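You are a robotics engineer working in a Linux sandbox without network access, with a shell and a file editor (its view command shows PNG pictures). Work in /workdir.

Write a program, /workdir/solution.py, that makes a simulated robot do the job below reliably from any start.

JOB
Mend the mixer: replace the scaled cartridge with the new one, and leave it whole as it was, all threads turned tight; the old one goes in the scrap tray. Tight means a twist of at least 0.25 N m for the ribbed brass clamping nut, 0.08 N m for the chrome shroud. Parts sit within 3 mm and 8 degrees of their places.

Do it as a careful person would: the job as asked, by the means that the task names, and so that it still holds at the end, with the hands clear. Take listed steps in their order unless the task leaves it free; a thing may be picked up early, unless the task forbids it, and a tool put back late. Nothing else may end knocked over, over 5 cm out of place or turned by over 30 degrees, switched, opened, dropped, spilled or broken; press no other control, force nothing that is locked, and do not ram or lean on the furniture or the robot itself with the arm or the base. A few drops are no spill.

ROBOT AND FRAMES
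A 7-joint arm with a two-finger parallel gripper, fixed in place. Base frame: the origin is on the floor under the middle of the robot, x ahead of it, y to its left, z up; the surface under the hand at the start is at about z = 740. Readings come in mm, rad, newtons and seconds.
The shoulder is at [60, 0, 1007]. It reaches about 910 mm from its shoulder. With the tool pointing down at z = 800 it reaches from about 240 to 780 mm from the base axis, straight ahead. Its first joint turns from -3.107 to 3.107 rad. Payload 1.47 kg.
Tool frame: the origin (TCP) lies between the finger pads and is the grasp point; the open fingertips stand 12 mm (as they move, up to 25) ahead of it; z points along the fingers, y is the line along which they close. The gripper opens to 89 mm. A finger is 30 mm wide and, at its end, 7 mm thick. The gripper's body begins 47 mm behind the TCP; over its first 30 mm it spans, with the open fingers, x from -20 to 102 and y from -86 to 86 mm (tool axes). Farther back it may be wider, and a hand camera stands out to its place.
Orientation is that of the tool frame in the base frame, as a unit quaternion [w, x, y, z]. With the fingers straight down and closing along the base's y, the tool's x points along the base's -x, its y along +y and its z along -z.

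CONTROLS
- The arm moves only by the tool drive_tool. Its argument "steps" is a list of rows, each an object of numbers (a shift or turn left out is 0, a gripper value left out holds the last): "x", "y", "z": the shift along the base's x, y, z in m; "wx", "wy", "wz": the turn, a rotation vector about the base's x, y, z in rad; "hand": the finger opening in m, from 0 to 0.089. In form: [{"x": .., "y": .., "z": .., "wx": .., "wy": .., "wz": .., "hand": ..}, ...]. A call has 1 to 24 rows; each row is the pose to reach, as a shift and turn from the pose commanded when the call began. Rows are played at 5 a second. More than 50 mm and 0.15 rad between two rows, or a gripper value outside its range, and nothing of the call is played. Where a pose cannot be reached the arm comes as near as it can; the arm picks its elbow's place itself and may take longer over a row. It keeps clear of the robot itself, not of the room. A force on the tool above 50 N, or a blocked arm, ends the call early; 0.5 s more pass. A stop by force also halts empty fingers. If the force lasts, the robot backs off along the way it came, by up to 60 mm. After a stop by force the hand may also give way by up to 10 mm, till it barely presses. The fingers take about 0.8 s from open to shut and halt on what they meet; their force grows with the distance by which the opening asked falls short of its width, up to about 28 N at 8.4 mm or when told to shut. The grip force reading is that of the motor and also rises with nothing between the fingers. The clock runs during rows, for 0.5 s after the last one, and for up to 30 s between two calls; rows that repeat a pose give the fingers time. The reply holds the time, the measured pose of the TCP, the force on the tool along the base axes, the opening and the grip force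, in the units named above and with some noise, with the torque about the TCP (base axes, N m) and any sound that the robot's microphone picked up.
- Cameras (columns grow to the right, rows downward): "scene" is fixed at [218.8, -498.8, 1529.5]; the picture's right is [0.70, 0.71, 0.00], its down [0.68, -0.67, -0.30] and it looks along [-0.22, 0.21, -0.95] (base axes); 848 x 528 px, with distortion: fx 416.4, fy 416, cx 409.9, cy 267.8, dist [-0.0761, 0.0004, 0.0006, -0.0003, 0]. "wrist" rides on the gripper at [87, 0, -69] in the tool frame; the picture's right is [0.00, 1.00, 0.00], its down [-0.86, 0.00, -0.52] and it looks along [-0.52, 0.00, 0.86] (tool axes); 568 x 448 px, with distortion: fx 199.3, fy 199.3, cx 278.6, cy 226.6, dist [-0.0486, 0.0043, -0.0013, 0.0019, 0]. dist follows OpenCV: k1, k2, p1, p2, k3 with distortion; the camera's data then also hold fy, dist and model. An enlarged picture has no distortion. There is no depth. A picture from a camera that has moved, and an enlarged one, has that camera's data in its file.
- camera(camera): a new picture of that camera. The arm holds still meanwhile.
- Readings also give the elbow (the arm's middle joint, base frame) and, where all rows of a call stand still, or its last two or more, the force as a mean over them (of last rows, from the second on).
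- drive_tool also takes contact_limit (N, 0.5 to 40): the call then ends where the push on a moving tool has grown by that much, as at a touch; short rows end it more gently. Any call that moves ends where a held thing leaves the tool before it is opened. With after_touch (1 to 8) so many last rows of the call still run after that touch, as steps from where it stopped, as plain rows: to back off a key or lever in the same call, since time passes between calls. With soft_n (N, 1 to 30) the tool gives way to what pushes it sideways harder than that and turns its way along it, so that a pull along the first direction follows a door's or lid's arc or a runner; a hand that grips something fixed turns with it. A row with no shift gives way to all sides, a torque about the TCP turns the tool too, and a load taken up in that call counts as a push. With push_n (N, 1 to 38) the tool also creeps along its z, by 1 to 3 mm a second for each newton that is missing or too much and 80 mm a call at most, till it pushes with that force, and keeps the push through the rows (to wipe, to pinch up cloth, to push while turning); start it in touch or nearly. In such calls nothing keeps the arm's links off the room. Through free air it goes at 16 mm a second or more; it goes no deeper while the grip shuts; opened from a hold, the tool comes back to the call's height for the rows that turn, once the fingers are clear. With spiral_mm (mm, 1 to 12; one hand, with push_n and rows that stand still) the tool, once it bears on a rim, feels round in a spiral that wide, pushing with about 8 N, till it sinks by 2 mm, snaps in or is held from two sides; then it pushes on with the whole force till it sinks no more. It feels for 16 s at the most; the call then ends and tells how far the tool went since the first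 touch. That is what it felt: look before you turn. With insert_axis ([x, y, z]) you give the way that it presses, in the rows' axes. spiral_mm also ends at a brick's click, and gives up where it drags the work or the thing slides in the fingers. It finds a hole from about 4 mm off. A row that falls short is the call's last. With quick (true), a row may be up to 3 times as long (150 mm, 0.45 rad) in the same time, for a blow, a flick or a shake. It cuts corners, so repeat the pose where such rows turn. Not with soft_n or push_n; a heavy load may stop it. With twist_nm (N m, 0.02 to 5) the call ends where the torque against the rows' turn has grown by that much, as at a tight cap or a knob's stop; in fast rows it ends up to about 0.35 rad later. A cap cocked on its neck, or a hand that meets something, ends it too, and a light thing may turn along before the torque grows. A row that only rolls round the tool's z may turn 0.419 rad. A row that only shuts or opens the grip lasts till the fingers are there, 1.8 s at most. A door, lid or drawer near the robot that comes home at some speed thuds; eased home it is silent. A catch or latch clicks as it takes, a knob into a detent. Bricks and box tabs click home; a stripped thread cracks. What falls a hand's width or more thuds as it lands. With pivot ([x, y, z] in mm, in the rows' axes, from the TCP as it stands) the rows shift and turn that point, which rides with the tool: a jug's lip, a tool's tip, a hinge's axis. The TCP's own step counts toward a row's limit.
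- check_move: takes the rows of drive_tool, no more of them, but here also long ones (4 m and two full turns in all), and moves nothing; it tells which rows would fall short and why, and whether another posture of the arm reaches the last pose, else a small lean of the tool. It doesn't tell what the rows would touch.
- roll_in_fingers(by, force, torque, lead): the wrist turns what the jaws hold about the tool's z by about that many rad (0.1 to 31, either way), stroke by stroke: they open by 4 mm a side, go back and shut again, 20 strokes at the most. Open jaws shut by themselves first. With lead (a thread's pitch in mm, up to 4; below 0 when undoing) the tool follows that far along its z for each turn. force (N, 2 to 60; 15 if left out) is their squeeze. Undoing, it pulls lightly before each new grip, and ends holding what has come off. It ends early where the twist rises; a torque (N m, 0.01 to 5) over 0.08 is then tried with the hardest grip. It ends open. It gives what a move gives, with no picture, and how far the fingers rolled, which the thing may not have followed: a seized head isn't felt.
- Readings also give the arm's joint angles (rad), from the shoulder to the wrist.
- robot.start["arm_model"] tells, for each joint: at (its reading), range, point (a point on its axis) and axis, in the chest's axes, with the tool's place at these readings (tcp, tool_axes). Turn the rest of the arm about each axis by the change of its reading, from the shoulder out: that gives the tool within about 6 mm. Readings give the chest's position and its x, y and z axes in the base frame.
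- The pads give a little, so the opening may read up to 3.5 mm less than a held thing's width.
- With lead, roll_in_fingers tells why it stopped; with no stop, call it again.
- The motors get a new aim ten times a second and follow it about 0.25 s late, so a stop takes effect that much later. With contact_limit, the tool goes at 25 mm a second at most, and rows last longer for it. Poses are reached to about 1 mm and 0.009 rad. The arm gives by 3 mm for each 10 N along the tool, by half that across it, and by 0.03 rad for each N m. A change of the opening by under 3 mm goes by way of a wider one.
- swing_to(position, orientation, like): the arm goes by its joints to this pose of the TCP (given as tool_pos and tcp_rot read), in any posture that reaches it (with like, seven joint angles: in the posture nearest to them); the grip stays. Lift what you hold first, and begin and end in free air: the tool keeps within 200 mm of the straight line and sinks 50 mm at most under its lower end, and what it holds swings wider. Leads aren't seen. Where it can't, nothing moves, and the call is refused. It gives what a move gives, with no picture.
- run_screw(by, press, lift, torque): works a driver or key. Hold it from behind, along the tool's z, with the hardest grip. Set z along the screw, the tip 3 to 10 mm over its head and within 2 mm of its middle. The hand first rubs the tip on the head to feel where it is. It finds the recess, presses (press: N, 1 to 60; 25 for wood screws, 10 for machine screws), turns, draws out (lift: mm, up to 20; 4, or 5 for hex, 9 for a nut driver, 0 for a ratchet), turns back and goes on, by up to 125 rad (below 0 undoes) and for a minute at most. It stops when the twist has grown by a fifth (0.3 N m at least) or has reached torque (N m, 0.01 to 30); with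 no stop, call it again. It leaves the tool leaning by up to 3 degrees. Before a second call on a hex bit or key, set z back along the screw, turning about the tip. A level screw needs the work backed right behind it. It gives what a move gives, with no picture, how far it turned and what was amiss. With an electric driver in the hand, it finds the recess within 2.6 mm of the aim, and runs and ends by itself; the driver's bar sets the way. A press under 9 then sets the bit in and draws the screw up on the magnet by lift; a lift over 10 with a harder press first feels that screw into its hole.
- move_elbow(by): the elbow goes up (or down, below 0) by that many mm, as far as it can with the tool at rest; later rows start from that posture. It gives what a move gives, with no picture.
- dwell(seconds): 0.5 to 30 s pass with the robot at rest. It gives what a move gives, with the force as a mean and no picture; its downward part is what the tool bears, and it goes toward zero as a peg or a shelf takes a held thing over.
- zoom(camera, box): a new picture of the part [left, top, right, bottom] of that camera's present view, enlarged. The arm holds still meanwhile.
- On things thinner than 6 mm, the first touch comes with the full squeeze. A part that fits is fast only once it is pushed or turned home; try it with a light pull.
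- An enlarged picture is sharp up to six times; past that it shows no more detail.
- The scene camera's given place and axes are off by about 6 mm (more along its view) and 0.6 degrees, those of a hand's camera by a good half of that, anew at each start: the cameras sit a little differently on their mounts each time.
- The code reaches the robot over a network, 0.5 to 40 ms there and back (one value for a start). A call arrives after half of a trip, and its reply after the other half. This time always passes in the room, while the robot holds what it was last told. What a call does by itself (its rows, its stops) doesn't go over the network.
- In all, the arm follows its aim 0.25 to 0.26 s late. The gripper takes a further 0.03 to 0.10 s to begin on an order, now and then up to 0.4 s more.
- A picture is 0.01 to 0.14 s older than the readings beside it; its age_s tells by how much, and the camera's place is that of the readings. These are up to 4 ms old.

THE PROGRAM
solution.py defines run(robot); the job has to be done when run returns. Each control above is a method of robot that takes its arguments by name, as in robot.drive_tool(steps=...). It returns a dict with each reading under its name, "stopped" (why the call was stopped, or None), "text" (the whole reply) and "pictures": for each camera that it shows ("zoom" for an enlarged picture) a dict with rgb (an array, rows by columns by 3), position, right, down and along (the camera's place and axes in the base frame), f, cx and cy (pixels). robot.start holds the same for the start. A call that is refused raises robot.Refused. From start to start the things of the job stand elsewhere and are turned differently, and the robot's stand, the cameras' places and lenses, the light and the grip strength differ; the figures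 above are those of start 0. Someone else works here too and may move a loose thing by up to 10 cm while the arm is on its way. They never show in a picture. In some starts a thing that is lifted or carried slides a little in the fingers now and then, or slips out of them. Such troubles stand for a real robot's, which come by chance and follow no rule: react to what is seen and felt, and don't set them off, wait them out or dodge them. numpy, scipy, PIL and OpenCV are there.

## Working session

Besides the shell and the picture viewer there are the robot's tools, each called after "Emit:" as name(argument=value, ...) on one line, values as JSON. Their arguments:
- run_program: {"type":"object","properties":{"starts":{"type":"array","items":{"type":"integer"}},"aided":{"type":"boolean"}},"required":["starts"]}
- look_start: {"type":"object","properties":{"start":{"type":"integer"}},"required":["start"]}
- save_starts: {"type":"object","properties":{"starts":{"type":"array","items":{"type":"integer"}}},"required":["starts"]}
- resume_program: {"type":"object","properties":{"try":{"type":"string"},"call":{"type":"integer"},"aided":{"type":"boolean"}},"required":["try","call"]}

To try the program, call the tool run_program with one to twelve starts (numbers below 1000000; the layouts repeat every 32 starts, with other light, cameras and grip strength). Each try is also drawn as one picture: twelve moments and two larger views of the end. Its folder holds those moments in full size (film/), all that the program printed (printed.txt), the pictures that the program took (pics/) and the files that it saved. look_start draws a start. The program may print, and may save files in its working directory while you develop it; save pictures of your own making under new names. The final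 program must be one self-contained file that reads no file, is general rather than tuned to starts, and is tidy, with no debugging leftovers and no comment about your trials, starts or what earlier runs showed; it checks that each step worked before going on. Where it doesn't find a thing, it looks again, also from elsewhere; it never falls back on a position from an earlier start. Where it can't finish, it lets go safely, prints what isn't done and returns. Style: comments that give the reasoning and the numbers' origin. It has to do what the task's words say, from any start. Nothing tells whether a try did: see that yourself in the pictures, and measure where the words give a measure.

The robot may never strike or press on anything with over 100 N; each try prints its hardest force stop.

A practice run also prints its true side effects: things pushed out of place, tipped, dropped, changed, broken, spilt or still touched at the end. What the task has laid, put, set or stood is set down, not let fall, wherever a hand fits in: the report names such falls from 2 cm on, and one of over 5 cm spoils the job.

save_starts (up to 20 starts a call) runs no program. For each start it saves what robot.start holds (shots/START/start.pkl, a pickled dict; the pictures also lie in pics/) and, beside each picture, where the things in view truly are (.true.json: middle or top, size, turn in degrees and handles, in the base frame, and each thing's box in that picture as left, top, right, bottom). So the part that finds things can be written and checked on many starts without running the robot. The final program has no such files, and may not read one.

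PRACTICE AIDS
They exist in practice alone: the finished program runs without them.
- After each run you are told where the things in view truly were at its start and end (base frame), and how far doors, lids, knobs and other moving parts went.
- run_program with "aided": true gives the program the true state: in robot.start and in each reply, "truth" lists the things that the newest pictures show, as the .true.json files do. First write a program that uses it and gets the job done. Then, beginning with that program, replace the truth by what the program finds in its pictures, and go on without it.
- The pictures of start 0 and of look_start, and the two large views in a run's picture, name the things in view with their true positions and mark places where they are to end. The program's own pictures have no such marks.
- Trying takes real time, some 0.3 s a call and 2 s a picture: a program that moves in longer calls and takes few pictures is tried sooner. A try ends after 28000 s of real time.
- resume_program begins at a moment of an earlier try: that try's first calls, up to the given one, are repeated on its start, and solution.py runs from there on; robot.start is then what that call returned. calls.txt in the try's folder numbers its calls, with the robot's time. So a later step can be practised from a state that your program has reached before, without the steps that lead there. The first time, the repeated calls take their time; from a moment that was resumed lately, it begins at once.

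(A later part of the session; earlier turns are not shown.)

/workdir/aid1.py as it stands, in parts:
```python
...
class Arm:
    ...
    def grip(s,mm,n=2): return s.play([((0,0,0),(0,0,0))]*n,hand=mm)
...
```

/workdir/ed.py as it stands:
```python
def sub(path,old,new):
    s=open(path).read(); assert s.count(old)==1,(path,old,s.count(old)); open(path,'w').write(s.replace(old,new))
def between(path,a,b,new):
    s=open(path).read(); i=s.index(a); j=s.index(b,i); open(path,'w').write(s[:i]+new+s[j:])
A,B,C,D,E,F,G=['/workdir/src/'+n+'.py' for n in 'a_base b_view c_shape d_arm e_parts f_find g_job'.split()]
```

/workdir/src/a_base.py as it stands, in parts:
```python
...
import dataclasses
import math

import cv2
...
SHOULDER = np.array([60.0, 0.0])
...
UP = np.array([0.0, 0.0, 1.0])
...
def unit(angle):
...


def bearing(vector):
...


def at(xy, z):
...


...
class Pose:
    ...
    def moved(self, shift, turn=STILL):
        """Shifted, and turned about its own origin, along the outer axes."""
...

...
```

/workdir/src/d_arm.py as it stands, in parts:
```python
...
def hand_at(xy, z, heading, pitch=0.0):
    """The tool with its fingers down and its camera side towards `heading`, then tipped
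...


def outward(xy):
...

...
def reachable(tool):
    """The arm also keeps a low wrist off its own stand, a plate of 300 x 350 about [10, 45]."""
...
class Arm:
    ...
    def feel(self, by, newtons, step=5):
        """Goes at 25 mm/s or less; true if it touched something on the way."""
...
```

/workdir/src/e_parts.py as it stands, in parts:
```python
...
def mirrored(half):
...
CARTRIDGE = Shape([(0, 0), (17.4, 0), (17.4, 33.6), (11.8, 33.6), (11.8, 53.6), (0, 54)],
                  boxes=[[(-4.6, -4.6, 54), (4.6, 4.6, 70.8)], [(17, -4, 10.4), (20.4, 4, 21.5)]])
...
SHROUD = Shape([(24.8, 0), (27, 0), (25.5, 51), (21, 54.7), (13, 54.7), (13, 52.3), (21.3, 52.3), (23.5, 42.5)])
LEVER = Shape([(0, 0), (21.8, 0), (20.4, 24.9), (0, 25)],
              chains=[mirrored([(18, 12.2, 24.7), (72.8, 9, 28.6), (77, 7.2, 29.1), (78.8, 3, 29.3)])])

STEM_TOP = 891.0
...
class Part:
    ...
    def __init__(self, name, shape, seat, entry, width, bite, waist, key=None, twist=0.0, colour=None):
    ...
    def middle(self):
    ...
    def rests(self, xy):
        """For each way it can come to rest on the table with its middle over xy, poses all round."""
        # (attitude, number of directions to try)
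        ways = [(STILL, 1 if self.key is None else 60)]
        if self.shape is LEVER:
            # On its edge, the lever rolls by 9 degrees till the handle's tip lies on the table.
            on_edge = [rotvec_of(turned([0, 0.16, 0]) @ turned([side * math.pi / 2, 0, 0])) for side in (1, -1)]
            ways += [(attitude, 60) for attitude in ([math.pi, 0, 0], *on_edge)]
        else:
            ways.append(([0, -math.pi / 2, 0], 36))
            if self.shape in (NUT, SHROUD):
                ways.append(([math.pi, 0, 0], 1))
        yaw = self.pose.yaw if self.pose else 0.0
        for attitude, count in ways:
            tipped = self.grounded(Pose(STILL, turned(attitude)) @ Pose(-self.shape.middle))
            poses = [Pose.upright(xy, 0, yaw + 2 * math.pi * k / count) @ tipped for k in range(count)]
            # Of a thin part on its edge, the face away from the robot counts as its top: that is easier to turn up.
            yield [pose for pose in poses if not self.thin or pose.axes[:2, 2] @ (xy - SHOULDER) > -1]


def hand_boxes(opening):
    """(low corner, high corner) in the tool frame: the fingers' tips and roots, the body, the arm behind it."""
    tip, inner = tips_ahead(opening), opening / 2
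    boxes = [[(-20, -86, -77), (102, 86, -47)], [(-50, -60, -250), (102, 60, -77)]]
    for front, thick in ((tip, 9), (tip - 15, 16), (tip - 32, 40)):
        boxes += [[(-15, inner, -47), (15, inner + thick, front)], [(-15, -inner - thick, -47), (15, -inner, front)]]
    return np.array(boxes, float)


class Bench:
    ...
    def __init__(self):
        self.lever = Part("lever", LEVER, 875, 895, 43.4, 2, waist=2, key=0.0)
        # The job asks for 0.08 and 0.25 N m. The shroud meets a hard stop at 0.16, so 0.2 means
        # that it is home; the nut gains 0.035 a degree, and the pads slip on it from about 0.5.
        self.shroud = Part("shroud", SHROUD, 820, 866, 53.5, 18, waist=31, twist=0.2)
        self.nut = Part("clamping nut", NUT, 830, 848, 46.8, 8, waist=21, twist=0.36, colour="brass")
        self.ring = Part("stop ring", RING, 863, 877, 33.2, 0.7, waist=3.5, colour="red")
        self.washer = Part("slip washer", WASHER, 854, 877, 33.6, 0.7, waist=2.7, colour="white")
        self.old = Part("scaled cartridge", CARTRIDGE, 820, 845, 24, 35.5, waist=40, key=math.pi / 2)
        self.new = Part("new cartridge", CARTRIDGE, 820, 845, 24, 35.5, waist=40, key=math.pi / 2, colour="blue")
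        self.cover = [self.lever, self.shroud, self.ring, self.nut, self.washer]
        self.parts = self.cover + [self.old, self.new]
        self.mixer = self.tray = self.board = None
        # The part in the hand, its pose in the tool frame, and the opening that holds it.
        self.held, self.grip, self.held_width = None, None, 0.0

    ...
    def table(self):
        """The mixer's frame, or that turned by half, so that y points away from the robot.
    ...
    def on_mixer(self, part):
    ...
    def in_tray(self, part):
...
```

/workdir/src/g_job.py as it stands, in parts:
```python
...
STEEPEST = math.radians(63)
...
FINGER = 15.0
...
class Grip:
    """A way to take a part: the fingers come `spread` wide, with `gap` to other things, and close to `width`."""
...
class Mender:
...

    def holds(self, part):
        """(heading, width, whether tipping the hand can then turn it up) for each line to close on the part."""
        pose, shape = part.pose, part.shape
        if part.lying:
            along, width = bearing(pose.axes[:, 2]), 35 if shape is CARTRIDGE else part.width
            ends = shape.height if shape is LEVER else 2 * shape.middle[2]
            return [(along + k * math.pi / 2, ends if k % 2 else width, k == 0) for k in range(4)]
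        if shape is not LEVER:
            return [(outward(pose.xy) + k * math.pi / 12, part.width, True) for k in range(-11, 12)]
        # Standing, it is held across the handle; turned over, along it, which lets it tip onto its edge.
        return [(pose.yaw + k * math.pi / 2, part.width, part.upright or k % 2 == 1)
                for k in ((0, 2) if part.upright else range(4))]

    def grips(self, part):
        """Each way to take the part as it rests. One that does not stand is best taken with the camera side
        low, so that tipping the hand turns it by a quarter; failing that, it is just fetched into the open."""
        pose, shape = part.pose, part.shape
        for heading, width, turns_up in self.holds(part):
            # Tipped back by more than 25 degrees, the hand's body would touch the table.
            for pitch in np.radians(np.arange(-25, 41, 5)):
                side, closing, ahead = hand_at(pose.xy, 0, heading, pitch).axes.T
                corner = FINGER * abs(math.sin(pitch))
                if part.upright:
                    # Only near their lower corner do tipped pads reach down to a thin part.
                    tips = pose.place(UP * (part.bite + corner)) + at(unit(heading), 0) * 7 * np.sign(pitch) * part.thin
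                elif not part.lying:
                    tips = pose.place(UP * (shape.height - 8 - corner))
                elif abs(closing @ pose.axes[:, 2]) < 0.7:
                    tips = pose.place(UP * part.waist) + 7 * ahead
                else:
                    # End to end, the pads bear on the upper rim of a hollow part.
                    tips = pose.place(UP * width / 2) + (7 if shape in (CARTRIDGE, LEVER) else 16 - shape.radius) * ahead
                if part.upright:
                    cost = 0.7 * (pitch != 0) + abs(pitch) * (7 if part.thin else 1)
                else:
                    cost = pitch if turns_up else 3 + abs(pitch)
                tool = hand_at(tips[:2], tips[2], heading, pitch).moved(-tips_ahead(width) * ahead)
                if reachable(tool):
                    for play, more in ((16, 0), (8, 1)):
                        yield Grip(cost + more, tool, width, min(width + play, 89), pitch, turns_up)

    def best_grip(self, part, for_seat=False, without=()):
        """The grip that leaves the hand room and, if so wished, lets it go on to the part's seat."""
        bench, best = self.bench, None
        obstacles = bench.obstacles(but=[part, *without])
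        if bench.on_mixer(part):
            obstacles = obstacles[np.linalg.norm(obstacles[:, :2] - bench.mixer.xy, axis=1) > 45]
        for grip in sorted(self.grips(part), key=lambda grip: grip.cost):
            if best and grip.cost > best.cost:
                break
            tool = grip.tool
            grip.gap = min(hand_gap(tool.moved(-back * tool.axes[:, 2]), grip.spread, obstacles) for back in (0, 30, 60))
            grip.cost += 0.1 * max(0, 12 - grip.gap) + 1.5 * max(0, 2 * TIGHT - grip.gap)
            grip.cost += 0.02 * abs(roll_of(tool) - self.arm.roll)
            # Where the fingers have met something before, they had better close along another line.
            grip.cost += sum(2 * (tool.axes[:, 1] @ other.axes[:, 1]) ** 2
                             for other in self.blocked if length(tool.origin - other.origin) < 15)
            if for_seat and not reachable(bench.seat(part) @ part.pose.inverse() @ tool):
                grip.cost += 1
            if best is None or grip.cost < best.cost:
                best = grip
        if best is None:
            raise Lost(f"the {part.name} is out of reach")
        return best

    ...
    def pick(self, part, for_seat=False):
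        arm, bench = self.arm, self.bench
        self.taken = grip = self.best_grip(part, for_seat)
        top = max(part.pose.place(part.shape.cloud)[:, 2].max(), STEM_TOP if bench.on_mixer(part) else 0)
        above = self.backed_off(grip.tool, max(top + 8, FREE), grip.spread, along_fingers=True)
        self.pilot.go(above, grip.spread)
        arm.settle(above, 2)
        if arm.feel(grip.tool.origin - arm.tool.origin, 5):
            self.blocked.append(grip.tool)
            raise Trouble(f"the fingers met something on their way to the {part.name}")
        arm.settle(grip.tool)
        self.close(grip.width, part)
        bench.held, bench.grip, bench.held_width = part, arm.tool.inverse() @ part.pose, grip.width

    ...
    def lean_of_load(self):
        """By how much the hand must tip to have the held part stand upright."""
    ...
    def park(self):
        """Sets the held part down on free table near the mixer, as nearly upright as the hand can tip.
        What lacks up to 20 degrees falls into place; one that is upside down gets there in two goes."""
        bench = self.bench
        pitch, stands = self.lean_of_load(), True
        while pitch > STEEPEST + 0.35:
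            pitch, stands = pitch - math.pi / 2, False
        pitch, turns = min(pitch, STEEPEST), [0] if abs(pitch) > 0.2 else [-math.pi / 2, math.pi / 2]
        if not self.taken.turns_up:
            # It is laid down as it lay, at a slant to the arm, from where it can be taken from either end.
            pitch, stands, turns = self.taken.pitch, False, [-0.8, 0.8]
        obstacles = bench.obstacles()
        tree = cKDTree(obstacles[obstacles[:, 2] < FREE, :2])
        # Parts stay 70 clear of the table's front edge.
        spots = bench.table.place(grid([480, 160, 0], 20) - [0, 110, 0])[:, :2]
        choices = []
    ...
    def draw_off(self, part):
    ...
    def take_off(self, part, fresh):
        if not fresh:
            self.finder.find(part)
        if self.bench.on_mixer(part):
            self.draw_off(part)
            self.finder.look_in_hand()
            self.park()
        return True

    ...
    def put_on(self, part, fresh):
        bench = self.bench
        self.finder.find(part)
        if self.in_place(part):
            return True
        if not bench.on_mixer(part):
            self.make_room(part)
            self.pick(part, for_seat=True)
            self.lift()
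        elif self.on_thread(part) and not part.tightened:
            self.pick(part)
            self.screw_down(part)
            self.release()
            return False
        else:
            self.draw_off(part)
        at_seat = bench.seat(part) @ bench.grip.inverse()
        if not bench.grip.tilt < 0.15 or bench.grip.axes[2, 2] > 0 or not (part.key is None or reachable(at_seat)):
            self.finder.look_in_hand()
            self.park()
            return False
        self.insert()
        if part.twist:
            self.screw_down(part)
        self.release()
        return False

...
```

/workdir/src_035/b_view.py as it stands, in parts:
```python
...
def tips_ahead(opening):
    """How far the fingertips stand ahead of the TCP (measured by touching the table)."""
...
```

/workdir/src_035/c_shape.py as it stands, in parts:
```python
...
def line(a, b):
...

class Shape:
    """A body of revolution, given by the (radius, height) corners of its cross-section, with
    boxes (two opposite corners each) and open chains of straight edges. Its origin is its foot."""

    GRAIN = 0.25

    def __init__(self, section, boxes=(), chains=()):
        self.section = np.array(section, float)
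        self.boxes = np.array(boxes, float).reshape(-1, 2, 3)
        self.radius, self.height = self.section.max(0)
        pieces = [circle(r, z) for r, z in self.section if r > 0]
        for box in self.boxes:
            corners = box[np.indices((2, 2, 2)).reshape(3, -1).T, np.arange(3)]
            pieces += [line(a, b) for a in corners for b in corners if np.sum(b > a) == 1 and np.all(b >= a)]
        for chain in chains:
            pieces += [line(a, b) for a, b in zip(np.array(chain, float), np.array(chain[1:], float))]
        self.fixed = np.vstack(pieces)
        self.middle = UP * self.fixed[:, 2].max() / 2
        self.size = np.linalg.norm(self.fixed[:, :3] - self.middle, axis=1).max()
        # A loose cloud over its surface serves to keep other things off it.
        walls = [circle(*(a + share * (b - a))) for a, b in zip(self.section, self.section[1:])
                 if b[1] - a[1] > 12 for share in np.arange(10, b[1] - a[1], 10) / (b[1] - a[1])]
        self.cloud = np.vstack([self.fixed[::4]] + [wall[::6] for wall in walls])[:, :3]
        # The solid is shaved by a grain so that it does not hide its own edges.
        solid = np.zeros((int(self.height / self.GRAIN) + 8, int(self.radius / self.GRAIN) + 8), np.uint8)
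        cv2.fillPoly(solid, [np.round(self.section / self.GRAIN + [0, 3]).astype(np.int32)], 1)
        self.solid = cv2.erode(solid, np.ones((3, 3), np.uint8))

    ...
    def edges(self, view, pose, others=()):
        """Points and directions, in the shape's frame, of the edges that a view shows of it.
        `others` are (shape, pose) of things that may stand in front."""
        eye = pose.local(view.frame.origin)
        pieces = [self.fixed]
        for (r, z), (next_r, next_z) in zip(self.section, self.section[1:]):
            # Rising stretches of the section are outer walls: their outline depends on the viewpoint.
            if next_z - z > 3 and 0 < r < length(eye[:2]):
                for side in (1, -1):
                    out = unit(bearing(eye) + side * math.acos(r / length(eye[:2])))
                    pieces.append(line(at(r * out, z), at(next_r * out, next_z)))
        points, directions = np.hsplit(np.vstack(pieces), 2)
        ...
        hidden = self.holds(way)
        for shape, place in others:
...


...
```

```bash
cd /workdir && cat > e1.py <<'EOF'
from ed import *
sub(C,'''    boxes (two opposite corners each) and open chains of straight edges. Its origin is its foot."""
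''','''    boxes (two opposite corners each) and open chains of straight edges. Its origin is its foot.
    `flank` are chains that show instead when it lies on its side, given for the side of +y."""
''')
sub(C,'def __init__(self, section, boxes=(), chains=()):','def __init__(self, section, boxes=(), chains=(), flank=()):')
sub(C,'''        for chain in chains:
            pieces += [line(a, b) for a, b in zip(np.array(chain, float), np.array(chain[1:], float))]
        self.fixed = np.vstack(pieces)
''','''        self.fixed = np.vstack(pieces + lines(chains))
        self.flank = lines(flank)
''')
sub(C,'''class Shape:
''','''def lines(chains):
    return [line(a, b) for chain in chains for a, b in zip(np.array(chain, float), np.array(chain[1:], float))]


class Shape:
''')
sub(C,'''        pieces = [self.fixed]
''','''        pieces = [self.fixed]
        if self.flank and abs(pose.axes[2, 1]) > 0.7:
            pieces = [piece * np.tile([1, np.sign(pose.axes[2, 1]), 1], 2) for piece in self.flank]
''')
sub(E,'''LEVER = Shape([(0, 0), (21.8, 0), (20.4, 24.9), (0, 25)],
              chains=[mirrored([(18, 12.2, 24.7), (72.8, 9, 28.6), (77, 7.2, 29.1), (78.8, 3, 29.3)])])
''','''# Where chrome does not face up it mirrors the table, so the lever shows little but its uppermost edges.
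LEVER = Shape([(0, 0), (21.8, 0), (20.4, 24.9), (0, 25)],
              chains=[mirrored([(18, 12.2, 24.7), (72.8, 9, 28.6), (77, 7.2, 29.1), (78.8, 3, 29.3)])],
              flank=[[(19, 13.7, 24), (75.5, 8.5, 30.5), (75.5, 8.5, 25), (19, 13.7, 17.5)]]
              + [[at(r * unit(a), z) for a in np.linspace(0.45, 2.7, 9)] for r, z in ((22.3, 0), (20.9, 23.5))])
''')
between(E,"            # Of a thin part on its edge, the face away","\n\ndef hand_boxes",'''            # A lying part looks much alike end for end, so each half of the directions gets its own fit.
            # Of a thin one, the face away from the robot counts as its top: that is easier to turn up.
            away = [pose.axes[:2, 2] @ (xy - SHOULDER) > -1 or self.shape is LEVER for pose in poses]
            yield [pose for pose, is_away in zip(poses, away) if is_away]
            if not (all(away) or self.thin):
                yield [pose for pose, is_away in zip(poses, away) if not is_away]
''')
sub(E,'43.4, 2, waist=2,','43.4, 2, waist=1.5,')
between(G,'    def holds(self, part):','    def best_grip(','''    def holds(self, part):
        """(heading, width, place on the part, how far the fingertips reach past it, whether tipping
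        the hand can then turn the part up) for each line along which the fingers can close on it."""
        pose, shape = part.pose, part.shape
        quarter = math.pi / 2
        if part.lying:
            along = bearing(pose.axes[:, 2])
            for k in (0, 2):
                yield along + k * quarter, 35 if shape is CARTRIDGE else part.width, UP * part.waist, 7, k == 0
            # End to end, the pads bear on the upper rim of a hollow part.
            ends = shape.height if shape is LEVER else 2 * shape.middle[2]
            for k in (1, 3):
                yield along + k * quarter, ends, UP * ends / 2, 16 - shape.radius if part.twist else 7, False
        else:
            place = UP * (part.bite if part.upright else shape.height - 8)
            if shape is LEVER:
                # Standing, it is held across the handle; turned over, along it, which lets it tip onto its edge.
                for k in (0, 2) if part.upright else range(4):
                    yield pose.yaw + k * quarter, part.width, place, 0, part.upright or k % 2 == 1
            else:
                for k in range(-11, 12):
                    yield outward(pose.xy) + k * math.pi / 12, part.width, place, 0, True
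        if shape is LEVER:
            # Near its end the handle is 21 wide and 6 thick.
            for k in (0, 2):
                yield pose.yaw + k * quarter, 6 if part.lying else 21, np.array([58, 0, 25.5]), 10, False

    def grips(self, part):
        """Each way to take the part as it rests. One that does not stand is best taken with the camera side
        low, so that tipping the hand turns it by a quarter; failing that, it is just fetched into the open."""
        pose, hub = part.pose, part.lying and part.shape is LEVER
        floor = pose.place(part.shape.cloud)[:, 2].min() + 0.7
        # Tipped back by more than 25 degrees, the hand's body would touch the table.
        for (heading, width, place, past, turns_up), pitch in itertools.product(
                self.holds(part), np.radians(np.arange(-25, 41, 5))):
            ahead = hand_at(pose.xy, 0, heading, pitch).axes[:, 2]
            corner = FINGER * abs(math.sin(pitch))
            # A tipped finger has to keep off the lever's handle, which leaves 17 of the hub free.
            tips = pose.place(place - UP * 1.2 * corner * (hub and width == part.width)) + past * ahead
            tips[2] = max(tips[2] + corner * (past == 0), floor + corner)
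            turns_up = turns_up and (part.upright or pitch < -0.1)
            if not turns_up:
                cost = 3 + abs(pitch)
            elif part.upright:
                cost = 0.7 * (pitch != 0) + abs(pitch) * (7 if part.thin else 1)
                # Only near their lower corner do tipped pads reach down to a thin part.
                tips[:2] += 7 * np.sign(pitch) * part.thin * unit(heading)
            else:
                cost = -pitch if hub else pitch
            tool = hand_at(tips[:2], tips[2], heading, pitch).moved(-tips_ahead(width) * ahead)
            if reachable(tool):
                for play, more in ((16, 0), (8, 1)):
                    yield Grip(cost + more, tool, width, min(width + play, 89), pitch, turns_up)

''')
sub(A,'import math\n','import itertools\nimport math\n')
sub(G,'''            self.blocked.append(grip.tool)
''','''            self.blocked.append(grip.tool)
            arm.feel(above.origin - arm.tool.origin, 15)
''')
sub(G,'''        if self.bench.on_mixer(part):
            self.draw_off(part)
''','''        if self.bench.on_mixer(part) or self.bench.in_tray(part):
            self.draw_off(part)
''')
sub(G,'''        if not bench.grip.tilt < 0.15 or bench.grip.axes[2, 2] > 0 or not (part.key is None or reachable(at_seat)):
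''','''        square = self.taken.turns_up and bench.grip.tilt < 0.15 and bench.grip.axes[2, 2] < 0
        if not (square and (part.key is None or reachable(at_seat))):
''')
sub(G,'''        pitch, stands = self.lean_of_load(), True
        while pitch > STEEPEST + 0.35:
            pitch, stands = pitch - math.pi / 2, False
''','''        pitch, stands = self.lean_of_load(), True
        while pitch > STEEPEST + 0.4:
            pitch, stands = pitch - math.pi / 2, False
''')
sub(G,'What lacks up to 20 degrees falls','What lacks up to 23 degrees falls')
EOF
python3 e1.py && (python3 t47.py 036_start2 "clamping nut" shroud > o1.txt &  python3 t47.py 036_start27 lever > o2.txt; wait; cat o1.txt o2.txt)
```

```text
72 table shroud 0.65 tilt 90 true 90 err [-0.2  0.1 -0. ] 5s
138 table clamping nut 0.88 tilt 180 true 180 err [0.1 0.6 0.5] 6s
371 table clamping nut 0.80 tilt 90 true 90 err [ 0.4 -0.   0.9] 5s
390 table clamping nut 0.81 tilt 90 true 90 err [-0.4 -0.   0.9] 5s
411 table clamping nut 0.75 tilt 180 true 90 err [-23.7 -76.5 -94.5] 6s
470 table clamping nut 0.84 tilt 180 true 180 err [-0.1  0.1  0.5] 6s
610 table clamping nut 0.80 tilt 180 true 180 err [0.1 0.2 0.5] 5s
793 table shroud 0.69 tilt 90 true 90 err [-0.5 -0.2 -0. ] 6s
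815 table shroud 0.76 tilt 0 true 0 err [0.4 0.6 0.4] 6s
855 mixer shroud 0.71 tilt 0 true 0 err [-0.1  0.1  0.4] 2s
43 table lever 0.09 tilt 90 true 90 err [-286.3 -293.4    0.2] 14s
54 table lever 0.65 tilt 90 true 90 err [-0.2  0.1  0.1] 29s
81 table lever 0.12 tilt 90 true 90 err [-285.4 -323.9    0.2] 15s
112 table lever 0.30 tilt 120 true 90 err [-20.   12.8   9.1] 27s
126 table lever 0.32 tilt 90 true 90 err [  3.3 -10.5   0.2] 28s
142 table lever 0.18 tilt 180 true 90 err [-319.1 -528.7   -3.7] 13s
```

```bash
cd /workdir && (python3 t47.py 036_start5 lever > o1.txt &  (python3 t47.py 035_start13 lever; python3 t47.py 035_start27 lever;  python3 t47.py 035_start2 lever) > o2.txt; wait; cat o1.txt; echo; cat o2.txt)
```

```text
52 table lever 0.68 tilt 171 true 176 err [0.1 0.3 3.2] 22s
660 table lever 0.71 tilt 90 true 90 err [-0.3 -0.4  0.1] 15s
709 table lever 0.71 tilt 90 true 90 err [ 0.1 -0.1  0.1] 16s
716 table lever 0.40 tilt 90 true 90 err [ 73.3 249.7   0.1] 19s
781 table lever 0.59 tilt 90 true 90 err [ 1.9 -1.8  0.1] 16s
908 table lever 0.72 tilt 90 true 90 err [ 0.1 -0.1  0.1] 16s
1035 table lever 0.69 tilt 90 true 90 err [0.1 0.  0.1] 16s
1056 table lever 0.00 tilt 121 true 90 err [ 306.4 -279.8    2.5] 17s
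1080 table lever 0.38 tilt 90 true 90 err [ 346.6 -292.5    0.1] 19s
1165 table lever 0.27 tilt 90 true 90 err [ 358.7 -372.4    0.1] 18s
1177 table lever 0.72 tilt 90 true 90 err [ 0.3 -0.3  0.1] 15s
1186 table lever 0.36 tilt 117 true 90 err [ 288.3 -305.     9.2] 15s
1209 table lever 0.39 tilt 120 true 90 err [ 368.2 -375.8    3.3] 15s
1230 table lever 0.36 tilt 90 true 90 err [ 357.  -350.5    0.2] 14s
1267 table lever 0.16 tilt 0 true 90 err [ 216.3 -252.8   -1. ] 15s
1332 table lever 0.41 tilt 90 true 90 err [ 340.4 -363.7    0.2] 17s

45 table lever 0.62 tilt 13 true 13 err [-0.1 -0.4  0.6] 31s
52 table lever 0.33 tilt 90 true 13 err [-293.9 -143.     3.2] 20s
75 table lever 0.57 tilt 5 true 13 err [ 1.  -0.1  1.7] 25s
134 table lever 0.25 tilt 90 true 13 err [-3.2 13.2  3.1] 29s
783 table lever 0.38 tilt 1 true 13 err [-301.8 -104.7    8.2] 23s
791 table lever 0.45 tilt 166 true 13 err [-0.6  1.1  7.6] 18s
818 table lever 0.70 tilt 0 true 0 err [ 0.3 -0.2  0. ] 16s
845 mixer lever 0.69 tilt 1 true 3 err [ 0.1 -1.  -0.1] 6s
42 table lever 0.07 tilt 180 true 90 err [-138.6 -335.8   -3.7] 13s
53 table lever 0.67 tilt 90 true 90 err [-0.1 -0.3  0.1] 17s
71 table lever 0.70 tilt 90 true 90 err [0.4 0.1 0.1] 16s
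84 table lever 0.11 tilt 90 true 90 err [-129.9 -331.7    0.1] 11s
116 table lever 0.77 tilt 90 true 90 err [-0.3 -0.1  0.1] 15s
128 table lever 0.38 tilt 0 true 90 err [179.1 106.   -1. ] 17s
154 table lever 0.19 tilt 180 true 90 err [-167.6 -530.    -3.7] 12s
164 table lever 0.72 tilt 90 true 90 err [ 0.  -0.3  0.1] 15s
40 table lever 0.65 tilt 0 true 0 err [-0.1  0.3  0. ] 22s
674 table lever 0.69 tilt 0 true 0 err [ 0.4 -1.4 -0. ] 19s
710 table lever 0.64 tilt 0 true 0 err [0.3 0.6 0. ] 12s
731 table lever 0.63 tilt 0 true 0 err [0.4 0.5 0. ] 12s
747 table lever 0.64 tilt 0 true 0 err [0.2 0.1 0. ] 13s
768 mixer lever 0.64 tilt 1 true 3 err [ 0.4 -0.8 -0. ] 5s
```

```bash
cd /workdir; ls; wc -l src/*; cat build.sh; cat dev/drop.py
```

```text
__pycache__
aid1.py
aidlib.py
build.sh
data
dev
devlib.py
dv.py
e1.py
ed.py
exp.py
keep.sh
lay.py
lay2.py
lg.sh
mc.py
mc2.py
mc3.py
mont.py
o1.txt
o2.txt
o8.txt
pics
pl.py
reach.py
runs
shots
show.sh
solution.py
src
src_033
src_035
start0
survey.py
t1.py
t10.py
t11.py
t12.py
t13.py
t14.py
t15.py
t16.py
t17.py
t18.py
t19.py
t2.py
t20.py
t21.py
t22.py
t23.py
t24.py
t25.py
t26.py
t27.py
t28.py
t29.py
t3.py
t30.py
t31.py
t32.py
t33.py
t34.py
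t35.py
t36.py
t37.py
t38.py
t4.py
t40.py
t41.py
t42.py
t43.py
t44.py
t45.py
t46.py
t47.py
t47b.py
t48.py
t49.py
t5.py
t50.py
t51.py
t52.py
t53.py
t54.py
t55.py
t56.py
t57.py
t58.py
t59.py
t6.py
t7.py
t8.py
t9.py
tq.py
v
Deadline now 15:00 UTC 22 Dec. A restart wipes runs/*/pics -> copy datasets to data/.
Rivets fitted: (63,33) z 746.55, residual 0.06mm, but plate pose differs 1-2mm/0.3deg from truth at random per start (cause not known yet).
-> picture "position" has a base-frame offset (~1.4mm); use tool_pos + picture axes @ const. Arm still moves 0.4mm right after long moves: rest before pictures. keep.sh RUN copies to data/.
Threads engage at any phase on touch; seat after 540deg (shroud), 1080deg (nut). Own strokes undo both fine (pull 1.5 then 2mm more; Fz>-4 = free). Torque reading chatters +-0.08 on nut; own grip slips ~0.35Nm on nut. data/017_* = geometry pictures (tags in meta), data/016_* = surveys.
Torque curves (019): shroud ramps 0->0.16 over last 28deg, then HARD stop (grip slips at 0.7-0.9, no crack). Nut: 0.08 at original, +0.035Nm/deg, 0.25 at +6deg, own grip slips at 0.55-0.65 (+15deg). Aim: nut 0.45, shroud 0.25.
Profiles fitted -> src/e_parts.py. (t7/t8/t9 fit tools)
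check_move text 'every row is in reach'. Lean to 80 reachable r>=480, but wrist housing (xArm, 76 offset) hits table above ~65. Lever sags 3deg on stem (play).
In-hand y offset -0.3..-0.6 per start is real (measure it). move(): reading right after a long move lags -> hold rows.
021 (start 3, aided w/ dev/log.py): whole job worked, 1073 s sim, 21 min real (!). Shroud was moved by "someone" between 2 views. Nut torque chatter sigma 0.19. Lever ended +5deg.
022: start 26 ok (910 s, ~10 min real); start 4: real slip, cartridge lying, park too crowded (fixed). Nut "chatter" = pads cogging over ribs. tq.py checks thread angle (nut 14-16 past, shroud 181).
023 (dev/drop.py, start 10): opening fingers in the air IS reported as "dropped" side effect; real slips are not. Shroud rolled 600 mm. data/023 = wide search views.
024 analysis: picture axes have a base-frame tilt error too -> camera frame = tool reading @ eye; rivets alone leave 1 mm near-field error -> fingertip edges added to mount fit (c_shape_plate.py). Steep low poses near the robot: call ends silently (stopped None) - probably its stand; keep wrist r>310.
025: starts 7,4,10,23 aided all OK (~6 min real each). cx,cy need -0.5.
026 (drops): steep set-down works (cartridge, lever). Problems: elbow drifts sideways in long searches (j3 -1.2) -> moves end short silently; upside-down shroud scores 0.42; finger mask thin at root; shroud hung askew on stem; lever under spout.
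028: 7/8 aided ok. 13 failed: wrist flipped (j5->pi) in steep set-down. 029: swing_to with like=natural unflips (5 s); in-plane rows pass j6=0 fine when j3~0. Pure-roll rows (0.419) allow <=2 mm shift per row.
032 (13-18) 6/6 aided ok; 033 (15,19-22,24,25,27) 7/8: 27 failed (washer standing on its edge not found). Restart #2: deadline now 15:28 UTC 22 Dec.
034: on-edge rings, too_low check on mixer, spiral repeat, unscrew rise check (src_033 = before).
034 (27,1,5,28-31) 7/7 aided ok, 3.5 min real each.
035 (7 dev drops each; 27,5,13,2): 3 of 28 drops ended in a crowd (no grip; rams at 52-67 N), 1 off table, lever leaning on rivet hard to find. Real slips: 11 in 41 runs, none landed <100 mm from axis.
036: src_035 = before crowd handling (fetch grips, make_room, gentle travel). mc.py/mc2.py = offline Monte Carlo of grips (9% of drops had no grip before).
  104 src/a_base.py
  164 src/b_view.py
  211 src/c_shape.py
   73 src/c_shape_plate.py
  202 src/d_arm.py
  186 src/e_parts.py
  388 src/f_find.py
  491 src/g_job.py
 1819 total
#!/bin/bash
# build.sh [dev files]: src/*.py (+ dev extras) -> solution.py
cd /workdir; cat src/*.py "$@" > solution.py; python3 -m py_compile solution.py
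# dev only: lets parts fall on the way, to exercise the recovery
DROPS={"lever":1,"clamping nut":1,"shroud":1,"new cartridge":1,"stop ring":1,"slip washer":1,"scaled cartridge":1}
def main(m):
    import random
    rnd=random.Random(int(abs(SPY.start['tool_pos'][0])*10)+SEED)
    mv=Arm.move
    def move(s,goal,opening=None,step=45,**o):
        p=m.bench.held
        if p and DROPS.get(p.name,0)>0 and length(goal.xy-s.tool.xy)>90:
            DROPS[p.name]-=1
            path=way(s.tool,goal,s.roll,step)[:24]; k=rnd.randint(1,max(1,len(path)-2)); base=path[0]; path=path[1:k+3]
            steps=[dict(zip(("x","y","z","wx","wy","wz"),map(float,(*((q.origin-base.origin)/1000),*rotvec_of(q.axes@base.axes.T))))) for q in path]
            for st in steps[k-1:]: st['hand']=min(0.089,(s.opening+8)/1000)
            s.read(SPY.drive_tool(steps=steps)); s.rest(2,0); say('DROPPED',p.name,s.tool.origin)
            raise Trouble('the part slipped out of the fingers (dev)')
        mv(s,goal,opening,step,**o)
    Arm.move=move
    st=Mender.see_through
    def see(s,step,part):
        try: st(s,step,part)
        except Trouble as t:
            say('GAVE UP',part.name,t)
            if part in (s.bench.old,s.bench.new): raise
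    Mender.see_through=see
    m.mend()
SEED=0
```

```bash
cd /workdir; cat src/a_base.py src/b_view.py
```

```text
import contextlib
import dataclasses
import itertools
import math

import cv2
import numpy as np
from scipy import ndimage, optimize
from scipy.spatial import cKDTree
from scipy.spatial.transform import Rotation

# Lengths are in mm, angles in rad, places in the base frame.
SHOULDER = np.array([60.0, 0.0])
TABLE = 740.0
UP = np.array([0.0, 0.0, 1.0])
STILL = np.zeros(3)


class Trouble(Exception):
    """A step did not work out."""


class Refusal(Trouble):
    """The robot would not do a call, and nothing has moved."""


class Lost(Trouble):
    """A thing is nowhere to be seen, so there is no use in trying again."""


def wrap(angle, period=2 * math.pi):
    return (angle + period / 2) % period - period / 2


def unit(angle):
    return np.array([math.cos(angle), math.sin(angle)])


def bearing(vector):
    return math.atan2(vector[1], vector[0])


def at(xy, z):
    return np.array([xy[0], xy[1], z], float)


def length(vector):
    return float(np.linalg.norm(vector))


def turned(rotvec):
    return Rotation.from_rotvec(rotvec).as_matrix()


def rotvec_of(matrix):
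    return Rotation.from_matrix(matrix).as_rotvec()


class Pose:
    """A frame: its origin and, as columns, its axes."""

    def __init__(self, origin, axes=np.eye(3)):
        self.origin, self.axes = np.array(origin, float), axes

    @classmethod
    def upright(cls, xy, z, yaw=0.0):
        return cls(at(xy, z), turned(UP * yaw))

    def __matmul__(self, other):
        return Pose(self.place(other.origin), self.axes @ other.axes)

    def inverse(self):
        return Pose(-self.origin @ self.axes, self.axes.T)

    def place(self, points):
        return points @ self.axes.T + self.origin

    def local(self, points):
        return (points - self.origin) @ self.axes

    def moved(self, shift, turn=STILL):
        """Shifted, and turned about its own origin, along the outer axes."""
        return Pose(self.origin + shift, turned(turn) @ self.axes)

    def lifted(self, by):
        return self.moved(UP * by)

    @property
    def xy(self):
        return self.origin[:2]

    @property
    def z(self):
        return self.origin[2]

    @property
    def yaw(self):
        return bearing(self.axes[:, 0])

    @property
    def tilt(self):
        return math.acos(min(1.0, abs(self.axes[2, 2])))


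# ---------------------------------------------------------------- pictures

def tips_ahead(opening):
    """How far the fingertips stand ahead of the TCP (measured by touching the table)."""
    return float(np.interp(opening, [0, 10, 25, 35, 45, 55, 70, 89], [24.4, 25.3, 25.1, 24.8, 23.6, 22.1, 19, 12.6]))


def camera_frame(picture):
    """Axes: to the picture's right, down, and along the view."""
    return Pose(picture["position"], np.array([picture[k] for k in ("right", "down", "along")], float).T)


class Camera:
    """The lens of a picture at a given frame."""

    def __init__(self, picture, frame, mount):
        self.height, self.width = picture["rgb"].shape[:2]
        self.focal = np.array([picture["f"], picture.get("fy", picture["f"])])
        # The centre is given from the first pixel's corner; here pixels count from its middle.
        self.centre = np.array([picture["cx"], picture["cy"]]) - 0.5
        self.dist = np.array(picture.get("dist", np.zeros(5)), float)
        self.given = frame
        self.remount(mount)

    def remount(self, mount):
        """Corrects the given frame by three shifts and a rotation vector, in its own axes."""
        self.frame = self.given @ Pose(mount[:3], turned(mount[3:]))

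    def project(self, points):
        """Pixels of points; far outside the picture for what the lens cannot show."""
        local = self.frame.local(points)
        depth = np.maximum(local[..., 2], 1e-3)
        x, y = local[..., 0] / depth, local[..., 1] / depth
        r2 = x * x + y * y
        k1, k2, p1, p2 = self.dist[:4]
        gain = 1 + k1 * r2 + k2 * r2 * r2
        pixels = np.stack([x * gain + 2 * p1 * x * y + p2 * (r2 + 2 * x * x),
                           y * gain + p1 * (r2 + 2 * y * y) + 2 * p2 * x * y], -1)
        # The distortion polynomial is no use beyond about 62 degrees off the axis.
        return np.where((r2 < 3.5)[..., None], pixels * self.focal + self.centre, -1e4)

    def pixel_size(self, points):
        return self.frame.local(points)[..., 2] / self.focal[0]


class View(Camera):
    """A picture; for the hand camera with the tool's pose and opening when it was taken."""

    def __init__(self, picture, frame, mount=np.zeros(6), tool=None, opening=0.0):
        super().__init__(picture, frame, mount)
        self.tool, self.opening = tool, opening
        # In logarithms a step in colour has the same size in light and in shade.
        self.log = np.log(picture["rgb"].astype(np.float32) + 12)
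        self._slopes = {}

    @staticmethod
    def sample(image, pixels):
        """Interpolated values of a three-channel image of this view."""
        if not pixels.size:
            return np.zeros((*pixels.shape[:-1], 3))
        rows = pixels.reshape(-1, pixels.shape[-2], 2).astype(np.float32)
        values = cv2.remap(image, rows, None, cv2.INTER_LINEAR, borderMode=cv2.BORDER_REPLICATE)
        return values.reshape(*pixels.shape[:-1], 3)

    def slopes(self, blur):
        """Colour gradients along columns and rows, scaled so that an edge reads as its step."""
        if blur not in self._slopes:
            soft = cv2.GaussianBlur(self.log, (0, 0), blur) * np.float32(math.sqrt(2 * math.pi * (blur ** 2 + 1)))
            self._slopes[blur] = np.gradient(soft, axis=1), np.gradient(soft, axis=0)
        return self._slopes[blur]

    def shows(self, points):
        """Which points are in the picture and not behind the gripper."""
        pixels = self.project(points)
        seen = ((pixels >= 2) & (pixels <= [self.width - 3, self.height - 3])).all(-1)
        if self.tool is None:
            return seen
        eye = self.tool.local(self.frame.origin)
        rays = self.tool.local(points) - eye
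        # The fingers fill the slab 16 to each side of the closing line and widen towards the palm.
        # A ray that misses them where it first passes a pad's face within that slab misses them altogether.
        enters, leaves = ((x - eye[0]) / np.minimum(rays[..., 0], -1e-6) for x in (16, -16))
        share = np.clip((self.opening / 2 - 0.5) / np.maximum(np.abs(rays[..., 1]), 1e-6), enters, leaves)
        beside = share * np.abs(rays[..., 1]) - self.opening / 2
        behind = tips_ahead(self.opening) + 1.5 - eye[2] - share * rays[..., 2]
        finger = (share < 1) & (behind > 0) & (beside > np.minimum(-0.6, 2 - behind / 8)) & (beside < 14 + behind)
        palm = (enters < 1) & (eye[2] + enters * rays[..., 2] < -42)
        return seen & ~finger & ~palm


class Map:
    """A view laid flat on a level plane, with its colours taken relative to the grey table top."""

    def __init__(self, view, middle, half, cell, z, grey=None):
        ticks = np.arange(-half, half + cell / 2, cell)
        self.cell, self.z, self.eye = cell, z, view.frame.origin
        self.xy = np.stack(np.meshgrid(ticks, ticks), -1) + middle
        points = np.dstack([self.xy, np.full(self.xy.shape[:2], z)])
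        self.seen = view.shows(points)
        log = view.sample(view.log, view.project(points))
        if grey is None:
            # The table covers most of every map, so the median is its colour.
            grey = np.median(log[self.seen], axis=0) if self.seen.any() else np.zeros(3)
        self.grey = grey
        self.colour = (log - grey) * self.seen[..., None]
        red, green, blue = np.moveaxis(self.colour, -1, 0)
        self.light = (red + green + blue) / 3
        self.blueness = blue - red
        self.steel = (blue - red > 0.16) & (blue - red < 0.75) & (blue - green > 0.04) & (green - red > 0.04)
        self.blue = (blue - red > 0.8) & (blue - green > 0.3)
        self.red = (red - green > 0.4) & (green - blue < 0.25)
        self.brass = (green - blue > 0.3) & (red - green > 0.0)
        self.white = (self.light > 0.45) & (np.ptp(self.colour, axis=-1) < 0.25)
        self.bare = self.seen & (np.abs(self.light) < 0.45) & (np.ptp(self.colour, axis=-1) < 0.13)

    @property
    def uneven(self):
        """Chrome has the table's own colour, but sharp edges, which the table and soft shadows have not."""
        size = np.ones((3, 3), np.uint8)
        step = (cv2.dilate(self.colour, size) - cv2.erode(self.colour, size)).max(-1)
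        return (cv2.erode(self.seen.astype(np.uint8), size) > 0) & (step > 0.3)

    def behind(self, points):
        """The cells that a convex thing with these corners hides."""
        drop = np.maximum(self.eye[2] - points[:, 2:], 20)
        cast = self.eye[:2] + (points[:, :2] - self.eye[:2]) * (self.eye[2] - self.z) / drop
        outline = cv2.convexHull(np.round((cast - self.xy[0, 0]) / self.cell).astype(np.int32))
        return cv2.fillConvexPoly(np.zeros(self.seen.shape, np.uint8), outline, 1) > 0

    def grown(self, mask, by):
        return ndimage.distance_transform_edt(~mask) * self.cell <= by if mask.any() else mask

    def blobs(self, mask, least):
        """The places of each patch of a mask that covers `least` mm^2 or more, largest first."""
        labels, count = ndimage.label(mask)
        sizes = np.bincount(labels.ravel(), minlength=count + 1)[1:] * self.cell ** 2
        return [self.xy[labels == k + 1] for k in np.argsort(-sizes) if sizes[k] >= least]


def rectangles(flat, inside, outside, half, angles=np.arange(0, math.pi, math.pi / 36), rim_to=math.inf):
    """(score, pose), best first, of rectangles on a map that are filled with `inside` and have no
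    `outside` on a rim round them. The rim counts only up to `rim_to` along their y axis."""
    n = int((length(half) + 25) / flat.cell)
    cells = np.stack(np.meshgrid(*[np.arange(-n, n + 1) * flat.cell] * 2), -1)

    def share(image, zone):
        return cv2.filter2D(image.astype(np.float32), -1, zone / np.float32(zone.sum()), borderType=cv2.BORDER_CONSTANT)

    scores = []
    for angle in angles:
        along, across = cells @ unit(angle), cells @ unit(angle + math.pi / 2)
        beyond = np.maximum(np.abs(along) - half[0], np.abs(across) - half[1])
        scores.append(share(inside, beyond < 0) - share(outside, (beyond > 0) & (beyond < 22) & (across < rim_to)))
    best, which = np.max(scores, axis=0), np.argmax(scores, axis=0)
    peaks = np.argwhere((best == ndimage.maximum_filter(best, n)) & (best > 0.12))
    return sorted(((float(best[i, j]), Pose.upright(flat.xy[i, j], TABLE, angles[which[i, j]])) for i, j in peaks),
                  key=lambda found: -found[0])


def agreed(maps, masks):
    """For each cell, the share of the maps that see it in which it is marked."""
    return sum(mask & flat.seen for flat, mask in zip(maps, masks)) / np.maximum(sum(flat.seen for flat in maps), 1)
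```

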